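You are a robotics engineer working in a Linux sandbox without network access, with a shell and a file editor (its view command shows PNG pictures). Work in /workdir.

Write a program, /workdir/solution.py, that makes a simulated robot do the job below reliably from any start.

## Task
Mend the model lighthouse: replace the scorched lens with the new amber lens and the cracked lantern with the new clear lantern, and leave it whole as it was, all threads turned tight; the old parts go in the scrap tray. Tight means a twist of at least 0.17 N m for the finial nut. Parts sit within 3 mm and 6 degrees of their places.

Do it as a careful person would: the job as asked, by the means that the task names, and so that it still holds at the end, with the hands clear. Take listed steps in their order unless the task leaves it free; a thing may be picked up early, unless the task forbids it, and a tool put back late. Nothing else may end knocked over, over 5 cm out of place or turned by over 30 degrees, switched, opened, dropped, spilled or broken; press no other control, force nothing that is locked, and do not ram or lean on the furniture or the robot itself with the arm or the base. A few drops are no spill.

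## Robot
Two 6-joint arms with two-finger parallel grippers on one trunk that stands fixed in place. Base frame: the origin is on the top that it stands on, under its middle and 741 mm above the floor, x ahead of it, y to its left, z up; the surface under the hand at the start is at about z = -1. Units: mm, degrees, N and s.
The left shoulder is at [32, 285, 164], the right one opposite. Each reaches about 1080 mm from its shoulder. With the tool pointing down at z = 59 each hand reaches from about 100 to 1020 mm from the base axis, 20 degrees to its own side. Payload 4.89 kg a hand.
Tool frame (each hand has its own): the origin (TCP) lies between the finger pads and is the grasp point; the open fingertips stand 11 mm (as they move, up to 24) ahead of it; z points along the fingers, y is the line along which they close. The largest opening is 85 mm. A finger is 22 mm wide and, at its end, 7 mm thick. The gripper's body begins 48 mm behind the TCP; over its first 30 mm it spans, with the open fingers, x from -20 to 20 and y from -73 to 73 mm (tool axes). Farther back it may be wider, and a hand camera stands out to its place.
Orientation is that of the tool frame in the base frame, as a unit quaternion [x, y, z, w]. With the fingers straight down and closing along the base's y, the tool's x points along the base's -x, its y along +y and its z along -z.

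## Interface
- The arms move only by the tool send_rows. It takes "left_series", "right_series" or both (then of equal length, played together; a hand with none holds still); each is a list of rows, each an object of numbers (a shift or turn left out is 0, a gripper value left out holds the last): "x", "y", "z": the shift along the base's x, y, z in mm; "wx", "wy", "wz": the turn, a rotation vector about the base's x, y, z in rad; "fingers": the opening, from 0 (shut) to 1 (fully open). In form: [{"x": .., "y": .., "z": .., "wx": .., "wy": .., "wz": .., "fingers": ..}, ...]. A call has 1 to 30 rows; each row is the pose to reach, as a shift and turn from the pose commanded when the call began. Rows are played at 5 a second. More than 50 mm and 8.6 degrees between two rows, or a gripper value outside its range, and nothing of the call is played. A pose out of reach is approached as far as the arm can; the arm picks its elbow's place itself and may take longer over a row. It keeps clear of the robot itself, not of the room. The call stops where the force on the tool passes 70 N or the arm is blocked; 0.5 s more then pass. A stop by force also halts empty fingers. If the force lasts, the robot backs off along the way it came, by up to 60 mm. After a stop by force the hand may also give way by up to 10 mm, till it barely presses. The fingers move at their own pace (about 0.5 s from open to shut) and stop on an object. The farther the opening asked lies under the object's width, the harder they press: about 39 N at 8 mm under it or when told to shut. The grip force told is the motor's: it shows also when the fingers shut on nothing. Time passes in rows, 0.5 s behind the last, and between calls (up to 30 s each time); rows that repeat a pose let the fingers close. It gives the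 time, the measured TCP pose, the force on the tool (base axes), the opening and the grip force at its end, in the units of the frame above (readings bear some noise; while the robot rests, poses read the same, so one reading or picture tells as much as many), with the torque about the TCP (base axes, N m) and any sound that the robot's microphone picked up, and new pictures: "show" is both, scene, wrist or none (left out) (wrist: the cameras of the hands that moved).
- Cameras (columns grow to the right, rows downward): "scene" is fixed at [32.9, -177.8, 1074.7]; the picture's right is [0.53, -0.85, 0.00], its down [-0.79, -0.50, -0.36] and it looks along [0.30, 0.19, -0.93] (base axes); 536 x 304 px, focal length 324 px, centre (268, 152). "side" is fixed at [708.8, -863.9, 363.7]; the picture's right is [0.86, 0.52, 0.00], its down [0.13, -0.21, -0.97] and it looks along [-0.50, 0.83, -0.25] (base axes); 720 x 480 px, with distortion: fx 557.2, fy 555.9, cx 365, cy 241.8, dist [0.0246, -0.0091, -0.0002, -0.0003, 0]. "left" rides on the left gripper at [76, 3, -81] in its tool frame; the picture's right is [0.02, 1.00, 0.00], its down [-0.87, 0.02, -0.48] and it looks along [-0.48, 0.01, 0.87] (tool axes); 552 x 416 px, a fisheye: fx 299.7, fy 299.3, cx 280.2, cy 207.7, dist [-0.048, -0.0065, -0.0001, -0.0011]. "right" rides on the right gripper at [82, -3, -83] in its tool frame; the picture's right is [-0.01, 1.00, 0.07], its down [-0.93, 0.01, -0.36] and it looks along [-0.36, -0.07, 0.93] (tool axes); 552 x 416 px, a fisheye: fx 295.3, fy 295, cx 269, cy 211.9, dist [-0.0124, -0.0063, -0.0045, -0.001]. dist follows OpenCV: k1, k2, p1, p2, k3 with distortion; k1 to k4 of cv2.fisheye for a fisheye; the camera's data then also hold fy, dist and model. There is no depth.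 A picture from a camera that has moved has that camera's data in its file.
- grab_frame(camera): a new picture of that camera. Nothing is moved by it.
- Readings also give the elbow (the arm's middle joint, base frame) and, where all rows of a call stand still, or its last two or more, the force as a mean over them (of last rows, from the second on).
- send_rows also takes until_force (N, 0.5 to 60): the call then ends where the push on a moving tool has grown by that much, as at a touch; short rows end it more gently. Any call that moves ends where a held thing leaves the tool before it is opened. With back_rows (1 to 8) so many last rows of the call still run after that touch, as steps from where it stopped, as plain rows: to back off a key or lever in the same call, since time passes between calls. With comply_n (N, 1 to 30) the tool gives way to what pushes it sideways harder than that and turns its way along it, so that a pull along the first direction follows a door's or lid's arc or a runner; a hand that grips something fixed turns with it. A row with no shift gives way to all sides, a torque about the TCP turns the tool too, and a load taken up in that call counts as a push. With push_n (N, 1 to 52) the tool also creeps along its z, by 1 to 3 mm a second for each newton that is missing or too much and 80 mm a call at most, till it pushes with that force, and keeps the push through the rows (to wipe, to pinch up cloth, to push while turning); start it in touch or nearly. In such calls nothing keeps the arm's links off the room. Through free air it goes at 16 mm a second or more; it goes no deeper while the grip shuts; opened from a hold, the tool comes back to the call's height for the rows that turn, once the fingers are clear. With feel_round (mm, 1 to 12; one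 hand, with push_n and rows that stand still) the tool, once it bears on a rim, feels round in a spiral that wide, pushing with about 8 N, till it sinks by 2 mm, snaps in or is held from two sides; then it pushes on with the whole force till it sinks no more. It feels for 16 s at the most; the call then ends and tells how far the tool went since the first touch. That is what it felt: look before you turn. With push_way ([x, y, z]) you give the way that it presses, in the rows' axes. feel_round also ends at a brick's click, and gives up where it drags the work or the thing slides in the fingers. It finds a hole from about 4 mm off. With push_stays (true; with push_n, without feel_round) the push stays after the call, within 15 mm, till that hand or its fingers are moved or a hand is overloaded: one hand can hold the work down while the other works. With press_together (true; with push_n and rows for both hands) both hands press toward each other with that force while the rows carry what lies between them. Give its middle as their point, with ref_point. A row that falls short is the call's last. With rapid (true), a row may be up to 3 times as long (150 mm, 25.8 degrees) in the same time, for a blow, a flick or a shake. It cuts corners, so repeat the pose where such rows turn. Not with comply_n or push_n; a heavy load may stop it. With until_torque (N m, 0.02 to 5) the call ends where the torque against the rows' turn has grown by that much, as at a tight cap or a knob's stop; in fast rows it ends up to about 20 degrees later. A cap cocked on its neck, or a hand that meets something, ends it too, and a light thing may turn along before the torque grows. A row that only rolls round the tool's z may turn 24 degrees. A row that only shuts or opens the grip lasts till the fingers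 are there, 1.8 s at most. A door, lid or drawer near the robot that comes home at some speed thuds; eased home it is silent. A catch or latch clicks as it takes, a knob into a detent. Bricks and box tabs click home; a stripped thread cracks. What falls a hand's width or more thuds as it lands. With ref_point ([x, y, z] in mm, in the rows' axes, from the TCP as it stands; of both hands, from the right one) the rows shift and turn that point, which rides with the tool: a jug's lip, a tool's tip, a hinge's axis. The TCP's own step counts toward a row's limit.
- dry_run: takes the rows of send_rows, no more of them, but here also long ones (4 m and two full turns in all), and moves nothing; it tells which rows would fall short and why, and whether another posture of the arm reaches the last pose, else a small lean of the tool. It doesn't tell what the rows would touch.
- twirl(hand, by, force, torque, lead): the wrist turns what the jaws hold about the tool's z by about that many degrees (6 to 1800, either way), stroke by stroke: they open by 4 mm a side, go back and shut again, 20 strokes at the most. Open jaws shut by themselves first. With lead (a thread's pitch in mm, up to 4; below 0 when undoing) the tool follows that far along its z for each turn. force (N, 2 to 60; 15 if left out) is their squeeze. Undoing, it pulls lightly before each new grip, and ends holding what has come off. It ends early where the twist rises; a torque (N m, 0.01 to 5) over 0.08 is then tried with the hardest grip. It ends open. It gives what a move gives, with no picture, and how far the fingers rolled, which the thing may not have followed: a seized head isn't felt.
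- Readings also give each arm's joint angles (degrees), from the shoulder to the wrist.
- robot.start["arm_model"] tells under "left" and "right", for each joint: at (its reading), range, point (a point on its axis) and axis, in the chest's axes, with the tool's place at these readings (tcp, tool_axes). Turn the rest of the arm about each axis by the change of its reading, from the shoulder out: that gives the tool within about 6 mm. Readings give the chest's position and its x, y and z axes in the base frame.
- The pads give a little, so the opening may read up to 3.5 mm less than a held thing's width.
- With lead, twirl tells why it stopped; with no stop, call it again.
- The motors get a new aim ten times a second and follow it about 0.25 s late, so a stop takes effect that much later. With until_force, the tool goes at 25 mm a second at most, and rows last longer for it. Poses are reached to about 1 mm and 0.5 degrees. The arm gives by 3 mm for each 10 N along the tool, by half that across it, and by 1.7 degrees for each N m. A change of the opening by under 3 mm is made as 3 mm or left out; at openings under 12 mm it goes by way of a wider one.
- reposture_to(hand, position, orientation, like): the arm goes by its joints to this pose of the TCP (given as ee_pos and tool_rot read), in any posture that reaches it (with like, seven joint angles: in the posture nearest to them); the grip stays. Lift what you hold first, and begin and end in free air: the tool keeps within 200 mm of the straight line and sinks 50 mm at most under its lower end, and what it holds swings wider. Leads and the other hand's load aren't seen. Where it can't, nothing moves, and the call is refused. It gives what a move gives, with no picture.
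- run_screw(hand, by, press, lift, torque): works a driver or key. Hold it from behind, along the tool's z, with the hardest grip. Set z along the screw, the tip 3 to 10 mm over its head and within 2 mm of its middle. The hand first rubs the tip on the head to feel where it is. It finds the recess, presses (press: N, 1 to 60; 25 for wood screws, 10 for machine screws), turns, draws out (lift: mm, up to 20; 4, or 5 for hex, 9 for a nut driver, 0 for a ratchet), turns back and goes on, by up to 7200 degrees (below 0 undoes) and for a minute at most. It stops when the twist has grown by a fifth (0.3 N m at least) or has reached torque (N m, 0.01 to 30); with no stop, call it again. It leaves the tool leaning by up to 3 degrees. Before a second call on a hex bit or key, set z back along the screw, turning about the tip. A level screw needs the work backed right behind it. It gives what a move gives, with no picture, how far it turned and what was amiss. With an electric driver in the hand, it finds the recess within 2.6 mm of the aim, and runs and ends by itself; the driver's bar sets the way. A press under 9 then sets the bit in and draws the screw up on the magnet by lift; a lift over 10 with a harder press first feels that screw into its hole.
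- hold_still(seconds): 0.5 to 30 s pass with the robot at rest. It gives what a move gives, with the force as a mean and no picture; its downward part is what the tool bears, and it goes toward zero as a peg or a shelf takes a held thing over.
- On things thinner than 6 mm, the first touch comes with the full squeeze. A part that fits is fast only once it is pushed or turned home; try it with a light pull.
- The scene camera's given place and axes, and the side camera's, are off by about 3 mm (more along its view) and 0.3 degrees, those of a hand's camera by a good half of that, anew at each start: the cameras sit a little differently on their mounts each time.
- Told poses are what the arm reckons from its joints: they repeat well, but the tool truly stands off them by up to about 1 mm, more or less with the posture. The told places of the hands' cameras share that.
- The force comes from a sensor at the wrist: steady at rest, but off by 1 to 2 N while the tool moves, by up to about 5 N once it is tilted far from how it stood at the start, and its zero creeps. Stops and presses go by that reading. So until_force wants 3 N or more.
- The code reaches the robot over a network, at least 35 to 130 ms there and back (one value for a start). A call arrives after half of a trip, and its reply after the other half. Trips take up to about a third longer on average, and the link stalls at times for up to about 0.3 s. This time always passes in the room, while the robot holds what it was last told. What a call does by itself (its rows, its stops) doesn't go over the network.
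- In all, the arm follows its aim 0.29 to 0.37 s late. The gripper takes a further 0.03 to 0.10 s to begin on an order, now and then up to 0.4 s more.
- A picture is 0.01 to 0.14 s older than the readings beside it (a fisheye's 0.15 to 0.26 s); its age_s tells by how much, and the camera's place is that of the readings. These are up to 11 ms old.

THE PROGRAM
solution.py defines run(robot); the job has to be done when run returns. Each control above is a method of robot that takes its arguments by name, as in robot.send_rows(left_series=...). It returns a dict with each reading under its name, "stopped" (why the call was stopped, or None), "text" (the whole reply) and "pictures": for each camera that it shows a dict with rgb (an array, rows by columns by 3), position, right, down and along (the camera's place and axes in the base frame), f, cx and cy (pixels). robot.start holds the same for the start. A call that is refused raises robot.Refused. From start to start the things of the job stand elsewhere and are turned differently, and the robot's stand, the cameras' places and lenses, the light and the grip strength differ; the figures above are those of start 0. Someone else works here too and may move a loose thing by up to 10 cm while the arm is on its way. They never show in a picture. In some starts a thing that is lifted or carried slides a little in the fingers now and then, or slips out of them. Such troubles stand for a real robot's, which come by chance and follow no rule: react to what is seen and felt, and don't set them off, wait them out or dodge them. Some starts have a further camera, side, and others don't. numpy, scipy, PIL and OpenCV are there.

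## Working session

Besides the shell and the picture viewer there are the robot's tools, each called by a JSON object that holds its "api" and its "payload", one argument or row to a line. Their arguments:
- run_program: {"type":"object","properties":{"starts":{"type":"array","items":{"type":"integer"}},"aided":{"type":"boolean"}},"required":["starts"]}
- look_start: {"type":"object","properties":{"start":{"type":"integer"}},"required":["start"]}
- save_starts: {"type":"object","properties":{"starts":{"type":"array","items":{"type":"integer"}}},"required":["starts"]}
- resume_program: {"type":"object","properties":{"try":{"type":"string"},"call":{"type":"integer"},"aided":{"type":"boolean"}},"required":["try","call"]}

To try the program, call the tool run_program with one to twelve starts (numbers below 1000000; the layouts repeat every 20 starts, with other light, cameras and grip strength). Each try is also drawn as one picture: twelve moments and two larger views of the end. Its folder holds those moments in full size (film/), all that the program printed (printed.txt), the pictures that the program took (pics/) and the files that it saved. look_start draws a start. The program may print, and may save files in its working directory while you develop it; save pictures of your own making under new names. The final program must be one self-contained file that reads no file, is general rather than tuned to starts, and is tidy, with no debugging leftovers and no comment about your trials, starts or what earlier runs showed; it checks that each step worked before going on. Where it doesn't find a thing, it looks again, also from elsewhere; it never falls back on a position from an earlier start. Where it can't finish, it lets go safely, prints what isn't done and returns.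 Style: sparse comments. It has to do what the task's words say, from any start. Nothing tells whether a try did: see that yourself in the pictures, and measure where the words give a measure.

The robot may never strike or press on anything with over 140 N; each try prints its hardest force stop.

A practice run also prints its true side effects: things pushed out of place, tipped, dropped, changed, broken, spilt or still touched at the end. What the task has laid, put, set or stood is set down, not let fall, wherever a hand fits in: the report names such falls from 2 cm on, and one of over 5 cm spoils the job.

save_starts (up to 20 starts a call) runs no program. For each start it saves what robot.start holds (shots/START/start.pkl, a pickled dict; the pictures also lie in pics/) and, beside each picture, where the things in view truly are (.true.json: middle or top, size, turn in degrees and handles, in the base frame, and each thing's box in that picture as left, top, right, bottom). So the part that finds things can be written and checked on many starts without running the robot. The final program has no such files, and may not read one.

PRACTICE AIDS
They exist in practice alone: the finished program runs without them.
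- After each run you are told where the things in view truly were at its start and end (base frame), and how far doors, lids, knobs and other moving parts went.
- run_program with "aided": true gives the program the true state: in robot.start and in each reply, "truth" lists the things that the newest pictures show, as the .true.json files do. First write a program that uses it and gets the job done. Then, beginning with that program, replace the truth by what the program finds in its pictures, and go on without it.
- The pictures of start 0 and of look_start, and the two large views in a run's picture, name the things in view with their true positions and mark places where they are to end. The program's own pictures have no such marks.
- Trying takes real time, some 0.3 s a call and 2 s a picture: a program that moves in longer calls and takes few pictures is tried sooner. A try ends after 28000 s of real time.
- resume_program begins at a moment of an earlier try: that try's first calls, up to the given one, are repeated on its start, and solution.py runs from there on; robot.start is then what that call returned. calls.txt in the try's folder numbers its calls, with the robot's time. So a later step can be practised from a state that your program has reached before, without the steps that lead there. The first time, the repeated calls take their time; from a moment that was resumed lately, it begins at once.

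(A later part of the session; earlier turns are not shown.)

{"api": "run_program", "payload": {
  "starts": [100,101,102,103,104,105,106,107,108,109]
}}

```text
start 100: the program ran to its end; ended at 751 s after 591 calls; force stops 0; side effects: none; picture: runs/068_start100/film.png
truly, at the start (base frame, mm): lighthouse tower middle [178.0, -48.0, 77.0], turned -122.0 degrees; amber lens middle [208.0, 191.0, 15.0], turned 10.0 degrees; clear lantern middle [226.0, 132.0, 21.0], turned 160.0 degrees; lantern roof middle [177.0, -48.0, 135.0], turned -122.0 degrees; finial nut middle [177.0, -48.0, 156.0], turned -122.0 degrees; cracked lantern middle [177.0, -48.0, 107.0], turned -122.0 degrees; scrap tray top [297.0, -332.0, 3.0], turned -87.0 degrees; book middle [433.0, 56.0, 99.0], turned -73.0 degrees; scrap tray middle [297.0, -332.0, 11.0], turned -87.0 degrees; polishing cloth middle [361.0, -510.0, 17.0], its own corners [[441.0, -525.0, 0.0], [453.0, -450.0, 11.0], [252.0, -516.0, 0.0], [341.0, -627.0, 0.0]], 29% lying open
truly, at the end (base frame, mm): lighthouse tower middle [186.0, -51.0, 77.0], turned -117.0 degrees; amber lens middle [185.0, -52.0, 108.0], turned 7.0 degrees; clear lantern middle [186.0, -52.0, 107.0], turned 157.0 degrees; lantern roof middle [185.0, -51.0, 134.0], turned -109.0 degrees; finial nut middle [185.0, -51.0, 156.0], turned 79.0 degrees; scorched lens middle [323.0, -382.0, 15.0], turned 123.0 degrees; cracked lantern middle [306.0, -312.0, 20.0], turned -164.0 degrees; scrap tray top [297.0, -333.0, 3.0], turned -87.0 degrees; book middle [433.0, 56.0, 99.0], turned -73.0 degrees
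The lighthouse is mended.

start 101: the program ran to its end; ended at 649 s after 525 calls; force stops 0; side effects: none; picture: runs/068_start101/film.png
truly, at the start (base frame, mm): lighthouse tower middle [367.0, 8.0, 79.0], turned -49.0 degrees; amber lens middle [346.0, 240.0, 13.0], turned 144.0 degrees; clear lantern middle [335.0, 171.0, 19.0], turned 170.0 degrees; lantern roof middle [367.0, 7.0, 140.0], turned -49.0 degrees; finial nut middle [367.0, 7.0, 163.0], turned -49.0 degrees; cracked lantern middle [367.0, 7.0, 111.0], turned -49.0 degrees; scrap tray top [328.0, -255.0, 0.0], turned -103.0 degrees; red t-shirt middle [496.0, 451.0, 37.0], its own corners (two of the hem, then the upper outer ends) [[505.0, 524.0, 2.0], [511.0, 437.0, 2.0], [391.0, 446.0, 1.0], [583.0, 496.0, 1.0]], the middle of its top edge [417.0, 386.0, 5.0], 16% lying open; shirt basket middle [488.0, 455.0, 26.0], turned 174.0 degrees; book middle [605.0, 92.0, 96.0], turned -167.0 degrees; pen pot middle [589.0, -92.0, 45.0], turned 100.0 degrees; spares tray middle [331.0, 214.0, 1.0], turned -99.0 degrees; scrap tray middle [328.0, -255.0, 8.0], turned -103.0 degrees
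truly, at the end (base frame, mm): lighthouse tower middle [372.0, 7.0, 79.0], turned -52.0 degrees; amber lens middle [372.0, 7.0, 112.0], turned 141.0 degrees; clear lantern middle [372.0, 7.0, 111.0], turned 166.0 degrees; lantern roof middle [372.0, 7.0, 140.0], turned -23.0 degrees; finial nut middle [372.0, 7.0, 163.0], turned 125.0 degrees; scorched lens middle [344.0, -299.0, 13.0], turned -47.0 degrees; cracked lantern middle [353.0, -227.0, 19.0], turned -110.0 degrees; scrap tray top [328.0, -255.0, 0.0], turned -103.0 degrees
The lighthouse is mended.

start 102: the program ran to its end; ended at 698 s after 534 calls; force stops 0; side effects: none; picture: runs/068_start102/film.png
truly, at the start (base frame, mm): lighthouse tower middle [341.0, 43.0, 78.0], turned -66.0 degrees; amber lens middle [273.0, 340.0, 13.0], turned 143.0 degrees; clear lantern middle [323.0, 234.0, 19.0], turned -146.0 degrees; lantern roof middle [340.0, 42.0, 137.0], turned -66.0 degrees; finial nut middle [340.0, 42.0, 159.0], turned -66.0 degrees; cracked lantern middle [340.0, 42.0, 109.0], turned -66.0 degrees; scrap tray top [350.0, -143.0, 0.0], turned -83.0 degrees; red t-shirt middle [421.0, 542.0, 37.0], its own corners (two of the hem, then the upper outer ends) [[419.0, 616.0, 2.0], [437.0, 531.0, 2.0], [318.0, 523.0, 1.0], [500.0, 599.0, 1.0]], the middle of its top edge [352.0, 466.0, 5.0], 16% lying open; water jug middle [560.0, 74.0, 101.0], turned 85.0 degrees; shirt basket middle [412.0, 545.0, 25.0], turned -178.0 degrees; scrap tray middle [350.0, -143.0, 9.0], turned -83.0 degrees; spares tray middle [301.0, 291.0, 2.0], turned -84.0 degrees
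truly, at the end (base frame, mm): lighthouse tower middle [341.0, 42.0, 78.0], turned -61.0 degrees; amber lens middle [340.0, 41.0, 110.0], turned 150.0 degrees; clear lantern middle [340.0, 42.0, 109.0], turned -141.0 degrees; lantern roof middle [340.0, 41.0, 137.0], turned -112.0 degrees; finial nut middle [341.0, 41.0, 159.0], turned 173.0 degrees; scorched lens middle [368.0, -94.0, 13.0], turned -129.0 degrees; cracked lantern middle [370.0, -174.0, 19.0], turned -57.0 degrees; scrap tray top [350.0, -143.0, 0.0], turned -83.0 degrees
The lighthouse is mended.

start 103: the program ran to its end; ended at 958 s after 690 calls; force stops 0; side effects: none; picture: runs/068_start103/film.png
truly, at the start (base frame, mm): lighthouse tower middle [177.0, -85.0, 78.0], turned -128.0 degrees; amber lens middle [195.0, 238.0, 13.0], turned -17.0 degrees; clear lantern middle [220.0, 128.0, 18.0], turned -27.0 degrees; lantern roof middle [176.0, -85.0, 137.0], turned -128.0 degrees; finial nut middle [176.0, -85.0, 159.0], turned -128.0 degrees; cracked lantern middle [176.0, -85.0, 109.0], turned -128.0 degrees; scrap tray top [220.0, -284.0, 0.0], turned -73.0 degrees; water jug middle [468.0, -111.0, 101.0], turned -166.0 degrees; pen pot middle [482.0, -457.0, 45.0], turned 121.0 degrees
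truly, at the end (base frame, mm): lighthouse tower middle [177.0, -86.0, 78.0], turned -131.0 degrees; amber lens middle [176.0, -86.0, 110.0], turned -20.0 degrees; clear lantern middle [176.0, -86.0, 109.0], turned -31.0 degrees; lantern roof middle [176.0, -86.0, 137.0], turned -134.0 degrees; finial nut middle [177.0, -86.0, 159.0], turned -131.0 degrees; scorched lens middle [226.0, -232.0, 13.0], turned -81.0 degrees; cracked lantern middle [243.0, -311.0, 19.0], turned -160.0 degrees; scrap tray top [220.0, -284.0, 0.0], turned -73.0 degrees; water jug middle [468.0, -111.0, 101.0], turned -166.0 degrees
The lighthouse is mended.

start 104: the program ran to its end; ended at 872 s after 639 calls; force stops 0; side effects: none; picture: runs/068_start104/film.png
truly, at the start (base frame, mm): lighthouse tower middle [330.0, -138.0, 82.0], turned -81.0 degrees; amber lens middle [280.0, 131.0, 14.0], turned 128.0 degrees; clear lantern middle [272.0, 54.0, 20.0], turned 24.0 degrees; lantern roof middle [330.0, -139.0, 143.0], turned -81.0 degrees; finial nut middle [330.0, -139.0, 166.0], turned -81.0 degrees; cracked lantern middle [330.0, -139.0, 114.0], turned -81.0 degrees; scrap tray top [235.0, -377.0, 2.0], turned -88.0 degrees; small spray bottle middle [552.0, -33.0, 110.0], turned -141.0 degrees; polishing cloth middle [330.0, -568.0, 16.0], its own corners [[408.0, -591.0, -1.0], [428.0, -517.0, 10.0], [222.0, -562.0, -1.0], [298.0, -681.0, -1.0]], 29% lying open
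truly, at the end (base frame, mm): lighthouse tower middle [330.0, -139.0, 82.0], turned -80.0 degrees; amber lens middle [330.0, -140.0, 115.0], turned 125.0 degrees; clear lantern middle [330.0, -139.0, 114.0], turned 24.0 degrees; lantern roof middle [330.0, -140.0, 143.0], turned -72.0 degrees; finial nut middle [330.0, -140.0, 165.0], turned -6.0 degrees; scorched lens middle [258.0, -329.0, 14.0], turned -31.0 degrees; cracked lantern middle [250.0, -410.0, 20.0], turned -144.0 degrees; scrap tray top [235.0, -377.0, 2.0], turned -88.0 degrees; red t-shirt middle [405.0, 352.0, 39.0], its own corners (two of the hem, then the upper outer ends) [[409.0, 425.0, 3.0], [421.0, 339.0, 3.0], [301.0, 341.0, 3.0], [489.0, 402.0, 3.0]], the middle of its top edge [331.0, 283.0, 6.0], 16% lying open
The lighthouse is mended.

start 105: the program ran to its end; ended at 581 s after 511 calls; force stops 0; side effects: none; picture: runs/068_start105/film.png
truly, at the start (base frame, mm): lighthouse tower middle [345.0, -16.0, 75.0], turned -93.0 degrees; amber lens middle [354.0, 281.0, 8.0], turned 106.0 degrees; clear lantern middle [382.0, 171.0, 14.0], turned -127.0 degrees; lantern roof middle [344.0, -16.0, 137.0], turned -93.0 degrees; finial nut middle [344.0, -16.0, 159.0], turned -93.0 degrees; cracked lantern middle [344.0, -16.0, 107.0], turned -93.0 degrees; scrap tray top [400.0, -222.0, -5.0], turned -96.0 degrees; small spray bottle middle [567.0, 278.0, 104.0], turned -21.0 degrees; scrap tray middle [400.0, -222.0, 4.0], turned -96.0 degrees; red t-shirt middle [474.0, 482.0, 32.0], its own corners (two of the hem, then the upper outer ends) [[473.0, 556.0, -3.0], [491.0, 471.0, -3.0], [371.0, 464.0, -4.0], [555.0, 538.0, -4.0]], the middle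 of its top edge [404.0, 408.0, 0.0], 16% lying open; spares tray middle [366.0, 229.0, -3.0], turned -91.0 degrees; shirt basket middle [465.0, 486.0, 20.0], turned -178.0 degrees; polishing cloth middle [460.0, -440.0, 9.0], its own corners [[539.0, -458.0, -8.0], [554.0, -383.0, 4.0], [351.0, -441.0, -8.0], [435.0, -556.0, -8.0]], 29% lying open
truly, at the end (base frame, mm): lighthouse tower middle [345.0, -16.0, 75.0], turned -93.0 degrees; amber lens middle [345.0, -16.0, 108.0], turned 102.0 degrees; clear lantern middle [344.0, -15.0, 107.0], turned -127.0 degrees; lantern roof middle [344.0, -16.0, 136.0], turned -99.0 degrees; finial nut middle [344.0, -16.0, 159.0], turned 110.0 degrees; scorched lens middle [421.0, -265.0, 8.0], turned -88.0 degrees; cracked lantern middle [422.0, -194.0, 14.0], turned -144.0 degrees; scrap tray top [400.0, -222.0, -5.0], turned -96.0 degrees
The lighthouse is mended.

start 106: the program ran to its end; ended at 639 s after 520 calls; force stops 0; side effects: none; picture: runs/068_start106/film.png
truly, at the start (base frame, mm): lighthouse tower middle [237.0, 50.0, 73.0], turned -70.0 degrees; amber lens middle [225.0, 301.0, 8.0], turned -34.0 degrees; clear lantern middle [223.0, 220.0, 13.0], turned 148.0 degrees; lantern roof middle [237.0, 50.0, 134.0], turned -70.0 degrees; finial nut middle [237.0, 50.0, 156.0], turned -70.0 degrees; cracked lantern middle [237.0, 50.0, 105.0], turned -70.0 degrees; scrap tray top [219.0, -141.0, -5.0], turned -76.0 degrees; cleaner bottle middle [477.0, -159.0, 116.0], turned 57.0 degrees; small spray bottle middle [517.0, 161.0, 103.0], turned 85.0 degrees; red t-shirt middle [362.0, 489.0, 32.0], its own corners (two of the hem, then the upper outer ends) [[357.0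, 562.0, -4.0], [379.0, 478.0, -4.0], [260.0, 466.0, -4.0], [440.0, 548.0, -4.0]], the middle of its top edge [296.0, 411.0, -1.0], 16% lying open; shirt basket middle [353.0, 492.0, 21.0], turned -176.0 degrees
truly, at the end (base frame, mm): lighthouse tower middle [236.0, 51.0, 73.0], turned -70.0 degrees; amber lens middle [235.0, 51.0, 106.0], turned -39.0 degrees; clear lantern middle [235.0, 51.0, 105.0], turned 148.0 degrees; lantern roof middle [235.0, 51.0, 134.0], turned -62.0 degrees; finial nut middle [236.0, 51.0, 156.0], turned 105.0 degrees; scorched lens middle [231.0, -88.0, 7.0], turned -153.0 degrees; cracked lantern middle [245.0, -169.0, 13.0], turned -83.0 degrees; scrap tray top [219.0, -141.0, -5.0], turned -76.0 degrees; cleaner bottle middle [477.0, -159.0, 116.0], turned 57.0 degrees
The lighthouse is mended.

start 107: the program ran to its end; ended at 637 s after 523 calls; force stops 0; side effects: none; picture: runs/068_start107/film.png
truly, at the start (base frame, mm): lighthouse tower middle [307.0, 53.0, 79.0], turned -133.0 degrees; amber lens middle [280.0, 329.0, 14.0], turned -142.0 degrees; clear lantern middle [295.0, 271.0, 20.0], turned -136.0 degrees; lantern roof middle [306.0, 53.0, 139.0], turned -133.0 degrees; finial nut middle [306.0, 53.0, 161.0], turned -133.0 degrees; cracked lantern middle [306.0, 53.0, 111.0], turned -133.0 degrees; scrap tray top [360.0, -200.0, 1.0], turned -79.0 degrees; book middle [593.0, 126.0, 97.0], turned -166.0 degrees; red t-shirt middle [408.0, 517.0, 39.0], its own corners (two of the hem, then the upper outer ends) [[402.0, 591.0, 3.0], [426.0, 507.0, 3.0], [306.0, 492.0, 2.0], [484.0, 579.0, 2.0]], the middle of its top edge [344.0, 438.0, 6.0], 16% lying open; shirt basket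 middle [399.0, 520.0, 26.0], turned -174.0 degrees; spares tray middle [300.0, 287.0, 3.0], turned -86.0 degrees
truly, at the end (base frame, mm): lighthouse tower middle [307.0, 54.0, 79.0], turned -135.0 degrees; amber lens middle [306.0, 54.0, 111.0], turned -144.0 degrees; clear lantern middle [306.0, 54.0, 110.0], turned -138.0 degrees; lantern roof middle [305.0, 54.0, 139.0], turned -163.0 degrees; finial nut middle [306.0, 54.0, 161.0], turned 78.0 degrees; scorched lens middle [375.0, -152.0, 14.0], turned 178.0 degrees; cracked lantern middle [386.0, -230.0, 20.0], turned -162.0 degrees; scrap tray top [360.0, -200.0, 1.0], turned -79.0 degrees
The lighthouse is mended.

start 108: the program ran to its end; ended at 698 s after 537 calls; force stops 0; side effects: none; picture: runs/068_start108/film.png
truly, at the start (base frame, mm): lighthouse tower middle [396.0, -151.0, 79.0], turned -107.0 degrees; amber lens middle [334.0, 157.0, 14.0], turned -75.0 degrees; clear lantern middle [324.0, 65.0, 20.0], turned -139.0 degrees; lantern roof middle [395.0, -152.0, 138.0], turned -107.0 degrees; finial nut middle [395.0, -152.0, 161.0], turned -107.0 degrees; cracked lantern middle [395.0, -152.0, 110.0], turned -107.0 degrees; scrap tray top [342.0, -363.0, 2.0], turned -117.0 degrees; book middle [575.0, 84.0, 97.0], turned 67.0 degrees; washing-up liquid middle [619.0, -156.0, 110.0], turned -65.0 degrees; polishing cloth middle [418.0, -572.0, 15.0], its own corners [[496.0, -592.0, -2.0], [514.0, -519.0, 10.0], [309.0, -569.0, -2.0], [388.0, -686.0, -2.0]], 29% lying open; spares tray middle [333.0, 127.0, 3.0], turned -93.0 degrees; scrap tray middle [342.0, -363.0, 10.0], turned -117.0 degrees; red t-shirt middle [465.0, 349.0, 39.0], its own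 corners (two of the hem, then the upper outer ends) [[467.0, 423.0, 3.0], [481.0, 337.0, 3.0], [361.0, 335.0, 2.0], [548.0, 402.0, 2.0]], the middle of its top edge [393.0, 277.0, 6.0], 16% lying open
truly, at the end (base frame, mm): lighthouse tower middle [399.0, -154.0, 79.0], turned -106.0 degrees; amber lens middle [398.0, -154.0, 111.0], turned -74.0 degrees; clear lantern middle [398.0, -153.0, 110.0], turned -138.0 degrees; lantern roof middle [398.0, -154.0, 138.0], turned -156.0 degrees; finial nut middle [398.0, -154.0, 160.0], turned -72.0 degrees; scorched lens middle [343.0, -414.0, 14.0], turned -108.0 degrees; cracked lantern middle [376.0, -347.0, 20.0], turned -122.0 degrees; scrap tray top [342.0, -363.0, 2.0], turned -117.0 degrees
The lighthouse is mended.

start 109: the program ran to its end; ended at 626 s after 498 calls; force stops 0; side effects: none; picture: runs/068_start109/film.png
truly, at the start (base frame, mm): lighthouse tower middle [274.0, -37.0, 75.0], turned -79.0 degrees; amber lens middle [206.0, 320.0, 8.0], turned -134.0 degrees; clear lantern middle [188.0, 242.0, 14.0], turned -74.0 degrees; lantern roof middle [273.0, -38.0, 137.0], turned -79.0 degrees; finial nut middle [273.0, -38.0, 159.0], turned -79.0 degrees; cracked lantern middle [273.0, -38.0, 107.0], turned -79.0 degrees; scrap tray top [269.0, -220.0, -5.0], turned -82.0 degrees; small spray bottle middle [461.0, 212.0, 104.0], turned -4.0 degrees; scrap tray middle [269.0, -220.0, 4.0], turned -82.0 degrees
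truly, at the end (base frame, mm): lighthouse tower middle [278.0, -38.0, 75.0], turned -81.0 degrees; amber lens middle [277.0, -38.0, 108.0], turned -137.0 degrees; clear lantern middle [277.0, -38.0, 107.0], turned -78.0 degrees; lantern roof middle [278.0, -38.0, 136.0], turned -83.0 degrees; finial nut middle [277.0, -38.0, 159.0], turned 96.0 degrees; scorched lens middle [288.0, -173.0, 8.0], turned -121.0 degrees; cracked lantern middle [293.0, -251.0, 14.0], turned -128.0 degrees; scrap tray top [269.0, -220.0, -5.0], turned -82.0 degrees
The lighthouse is mended.
```

```bash
cd /workdir && ls runs | tail -15 && wc -l solution.py && md5sum solution.py && for d in runs/068_*; do echo "== $d"; cat $d/printed.txt | head -30; wc -l $d/calls.txt; grep -i -c -E "thud|left the tool" $d/calls.txt; done
```

```text
063_start55
064_start84
065_start85
066_start85
067_start85
068_start100
068_start101
068_start102
068_start103
068_start104
068_start105
068_start106
068_start107
068_start108
068_start109
1630 solution.py
704f0164a360348443f240255eeac91d  solution.py
== runs/068_start100
The lighthouse is mended.
591 runs/068_start100/calls.txt
0
== runs/068_start101
The lighthouse is mended.
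525 runs/068_start101/calls.txt
0
== runs/068_start102
The lighthouse is mended.
534 runs/068_start102/calls.txt
0
== runs/068_start103
The lighthouse is mended.
690 runs/068_start103/calls.txt
0
== runs/068_start104
The lighthouse is mended.
639 runs/068_start104/calls.txt
0
== runs/068_start105
The lighthouse is mended.
511 runs/068_start105/calls.txt
0
== runs/068_start106
The lighthouse is mended.
520 runs/068_start106/calls.txt
0
== runs/068_start107
The lighthouse is mended.
523 runs/068_start107/calls.txt
0
== runs/068_start108
The lighthouse is mended.
537 runs/068_start108/calls.txt
0
== runs/068_start109
The lighthouse is mended.
498 runs/068_start109/calls.txt
0
```

```bash
cd /workdir && ls runs/068_start100 && head -20 runs/068_start100/calls.txt
```

```text
calls.txt
film
film.png
pics
printed.txt
solution.py
1 2.2 s send_rows
2 5.0 s send_rows
3 6.8 s send_rows
4 7.8 s hold_still
5 7.9 s grab_frame
6 9.9 s send_rows
7 10.9 s hold_still
8 11.0 s grab_frame
9 13.0 s send_rows
10 14.0 s hold_still
11 14.1 s grab_frame
12 18.1 s send_rows
13 21.0 s send_rows
14 23.5 s send_rows
15 25.8 s send_rows
16 26.8 s hold_still
17 26.9 s grab_frame
18 28.9 s send_rows
19 29.8 s send_rows
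20 30.9 s hold_still
```

View /workdir/runs/068_start103/film.png

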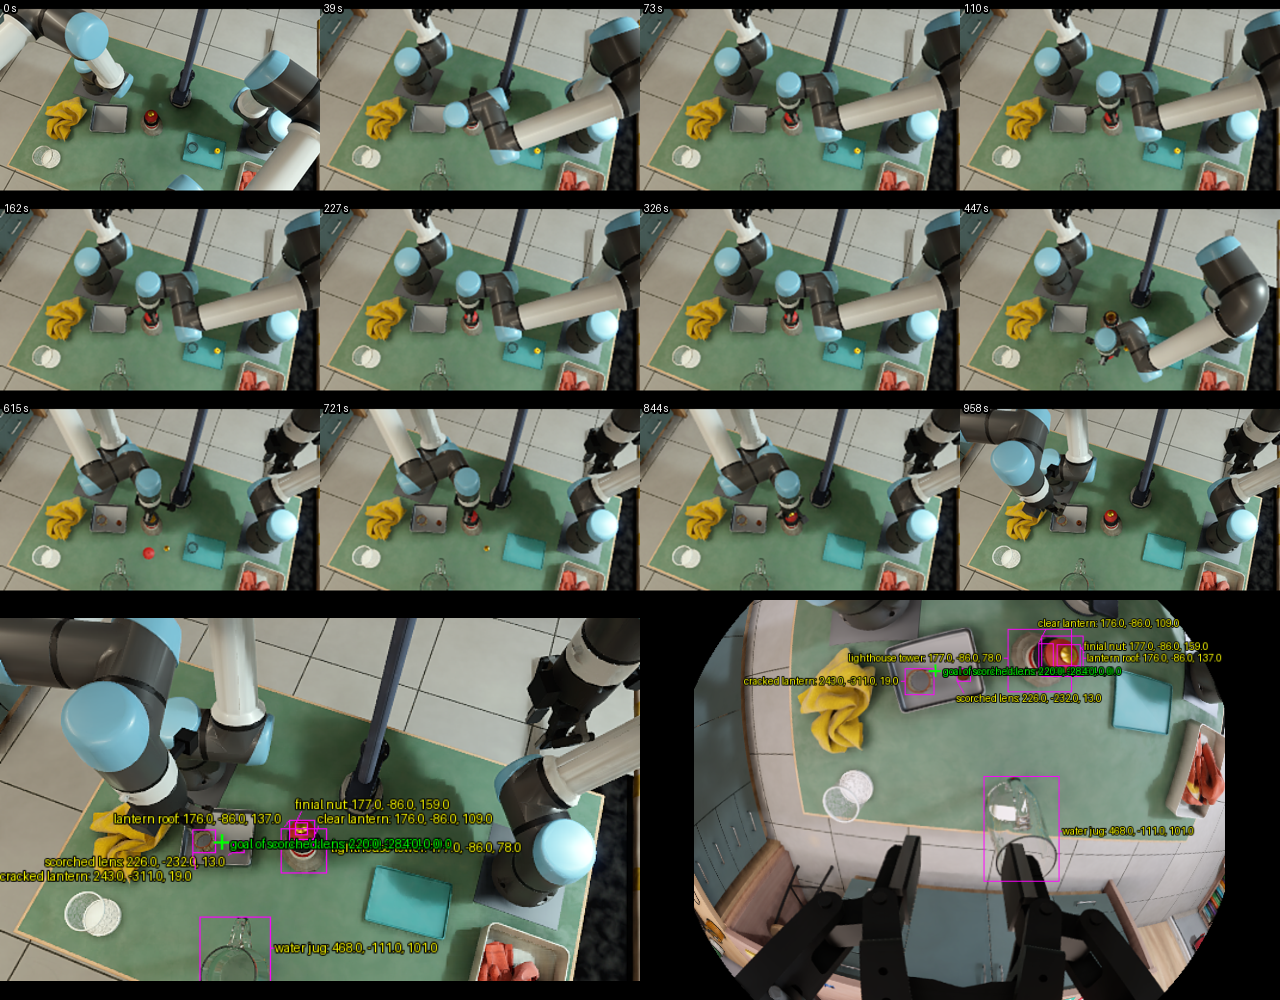

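```bash
cd /workdir && for s in 100 103 104 101; do echo "== $s"; awk '{print $4}' runs/068_start$s/calls.txt | sort | uniq -c; tail -1 runs/068_start$s/calls.txt; awk 'NF>4' runs/068_start$s/calls.txt | cut -c1-160 | head -40; done; cmp solution.py runs/068_start100/solution.py && echo same
```

```text
== 100
     15 dry_run
    125 grab_frame
    126 hold_still
    325 send_rows
591 750.9 s grab_frame
== 103
     18 dry_run
    154 grab_frame
    155 hold_still
    363 send_rows
690 958.0 s grab_frame
== 104
     15 dry_run
    137 grab_frame
    138 hold_still
    349 send_rows
639 871.9 s grab_frame
== 101
     15 dry_run
    114 grab_frame
    115 hold_still
    281 send_rows
525 649.3 s grab_frame
same
```

```bash
cd /workdir && ls runs/068_start103/pics | grep png | tr '\n' ' '; echo; sed -n 30,260p runs/068_start103/calls.txt | awk '{printf "%s:%s:%s ", $1,$2,substr($4,1,4)}'; cat mont.py
```

```text
000_left.png 000_right.png 000_scene.png 000_side.png 007_right.png 011_right.png 014_right.png 022_left.png 026_left.png 030_left.png 035_left.png 039_left.png 044_left.png 048_left.png 051_left.png 055_left.png 058_left.png 062_left.png 065_left.png 083_left.png 084_left.png 093_left.png 094_left.png 107_left.png 108_left.png 119_left.png 120_left.png 130_left.png 131_left.png 141_left.png 142_left.png 151_left.png 152_left.png 163_left.png 164_left.png 174_left.png 175_left.png 185_left.png 186_left.png 195_left.png 196_left.png 207_left.png 208_left.png 217_left.png 218_left.png 227_left.png 228_left.png 238_left.png 239_left.png 250_left.png 251_left.png 262_left.png 263_left.png 272_left.png 273_left.png 283_left.png 284_left.png 294_left.png 295_left.png 307_left.png 308_left.png 316_left.png 322_left.png 328_left.png 334_left.png 337_left.png 344_left.png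 351_left.png 357_left.png 363_left.png 366_left.png 372_left.png 377_left.png 383_left.png 389_left.png 395_left.png 398_left.png 403_left.png 408_left.png 414_left.png 423_right.png 426_right.png 430_right.png 434_right.png 439_right.png 443_right.png 446_right.png 449_right.png 452_right.png 455_right.png 460_right.png 465_right.png 470_right.png 473_right.png 479_right.png 480_right.png 483_right.png 484_right.png 489_right.png 492_right.png 502_right.png 505_right.png 511_right.png 515_right.png 520_right.png 523_right.png 530_right.png 531_right.png 534_right.png 535_right.png 540_right.png 543_right.png 549_right.png 552_right.png 558_right.png 563_right.png 566_right.png 569_right.png 575_right.png 576_right.png 579_right.png 584_right.png 587_right.png 594_right.png 598_right.png 604_right.png 608_right.png 611_right.png 614_right.png 620_right.png 621_right.png 624_right.png 625_right.png 630_right.png 633_right.png 639_right.png 640_right.png 649_right.png 650_right.png 659_right.png 663_right.png 664_right.png 673_right.png 674_right.png 683_right.png 684_right.png 692_right.png 693_right.png 701_right.png 702_right.png 711_right.png 712_right.png 719_right.png 720_right.png 735_right.png 739_right.png 743_right.png 746_right.png 
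30:40.4:dry_ 31:42.4:send 32:43.5:hold 33:43.7:grab 34:45.1:send 35:46.4:send 36:47.6:hold 37:47.7:grab 38:49.3:send 39:50.5:hold 40:50.6:grab 41:52.2:send 42:53.3:hold 43:53.5:grab 44:55.4:send 45:56.5:hold 46:56.6:grab 47:57.8:send 48:58.9:hold 49:59.1:grab 50:60.7:send 51:61.8:hold 52:62.0:grab 53:65.0:send 54:66.2:hold 55:66.3:grab 56:67.4:send 57:68.6:hold 58:69.5:send 59:70.7:send 60:72.1:send 61:73.1:send 62:74.0:send 63:75.0:send 64:76.0:send 65:77.0:send 66:78.0:send 67:79.2:send 68:80.4:send 69:81.5:hold 70:81.6:grab 71:82.0:grab 72:83.3:send 73:84.4:hold 74:85.6:send 75:92.4:send 76:93.6:send 77:94.8:hold 78:94.9:grab 79:95.1:grab 80:98.4:send 81:99.5:hold 82:100.7:send 83:102.0:send 84:103.0:send 85:104.0:send 86:105.0:send 87:106.2:send 88:107.3:send 89:108.5:hold 90:108.6:grab 91:108.9:grab 92:109.9:send 93:111.1:hold 94:112.3:send 95:118.9:send 96:120.1:send 97:121.1:send 98:122.2:send 99:123.4:hold 100:123.5:grab 101:123.7:grab 102:127.6:send 103:128.7:hold 104:129.9:send 105:136.5:send 106:137.7:send 107:138.9:send 108:140.0:hold 109:140.1:grab 110:140.4:grab 111:144.2:send 112:145.3:hold 113:146.5:send 114:152.8:send 115:154.0:send 116:155.2:send 117:156.3:hold 118:156.4:grab 119:156.7:grab 120:160.5:send 121:161.6:hold 122:162.6:send 123:163.8:send 124:165.0:send 125:166.2:send 126:167.3:hold 127:167.5:grab 128:167.8:grab 129:171.4:send 130:172.5:hold 131:173.7:send 132:181.9:send 133:183.0:send 134:185.0:send 135:187.1:send 136:188.2:hold 137:188.3:grab 138:188.6:grab 139:189.7:send 140:190.8:hold 141:192.0:send 142:194.6:send 143:195.6:send 144:196.7:send 145:197.8:send 146:199.0:hold 147:199.1:grab 148:199.3:grab 149:202.2:send 150:203.3:hold 151:204.5:send 152:211.9:send 153:213.1:send 154:214.4:send 155:215.6:hold 156:215.7:grab 157:216.0:grab 158:217.0:send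 159:218.1:hold 160:219.3:send 161:226.7:send 162:227.9:send 163:229.3:send 164:230.4:hold 165:230.6:grab 166:230.8:grab 167:234.6:send 168:235.8:hold 169:237.0:send 170:241.9:send 171:243.1:send 172:244.1:send 173:245.1:send 174:246.3:send 175:247.4:hold 176:247.5:grab 177:247.8:grab 178:251.7:send 179:252.8:hold 180:254.0:send 181:256.6:send 182:257.6:send 183:258.8:send 184:259.9:hold 185:260.1:grab 186:260.3:grab 187:263.2:send 188:264.3:hold 189:265.5:send 190:274.2:send 191:275.4:send 192:276.6:send 193:277.8:hold 194:277.9:grab 195:278.1:grab 196:279.2:send 197:280.3:hold 198:281.5:send 199:288.9:send 200:290.1:send 201:291.1:send 202:292.2:send 203:293.4:hold 204:293.5:grab 205:293.7:grab 206:297.6:send 207:298.7:hold 208:299.7:send 209:300.9:send 210:307.1:send 211:308.2:send 212:309.2:send 213:310.4:send 214:311.5:hold 215:311.7:grab 216:311.9:grab 217:315.8:send 218:316.9:hold 219:318.0:send 220:319.2:send 221:325.8:send 222:327.0:send 223:327.9:send 224:329.1:send 225:330.2:hold 226:330.4:grab 227:330.6:grab 228:334.5:send 229:335.6:hold 230:336.8:send 231:340.1:send 232:341.1:send 233:342.3:send 234:343.4:hold 235:343.6:grab 236:343.9:grab 237:346.7:send 238:347.8:hold 239:349.1:send 240:360.2:send 241:361.4:send 242:362.4:send 243:363.6:send 244:364.7:hold 245:364.8:grab 246:365.1:grab 247:366.1:send 248:367.2:hold 249:368.4:send 250:375.8:send 251:376.9:send 252:377.9:send 253:378.9:send 254:380.1:send 255:381.2:hold 256:381.4:grab 257:381.6:grab 258:385.4:send 259:386.6:hold 260:387.8:send import sys,cv2,numpy as np,os
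out,cols,scale=sys.argv[1],int(sys.argv[2]),float(sys.argv[3])
ims=[]
for f in sys.argv[4:]:
    im=cv2.imread(f); im=cv2.resize(im,(int(552*scale),int(416*scale)),interpolation=cv2.INTER_CUBIC if scale>1 else cv2.INTER_AREA)
    cv2.putText(im,f.split('/')[1][:14]+' '+os.path.basename(f)[:-4],(3,14),0,0.45,(0,255,255),1); ims.append(im)
while len(ims)%cols: ims.append(ims[0]*0)
cv2.imwrite(out,np.vstack([np.hstack(ims[j:j+cols]) for j in range(0,len(ims),cols)]))
```

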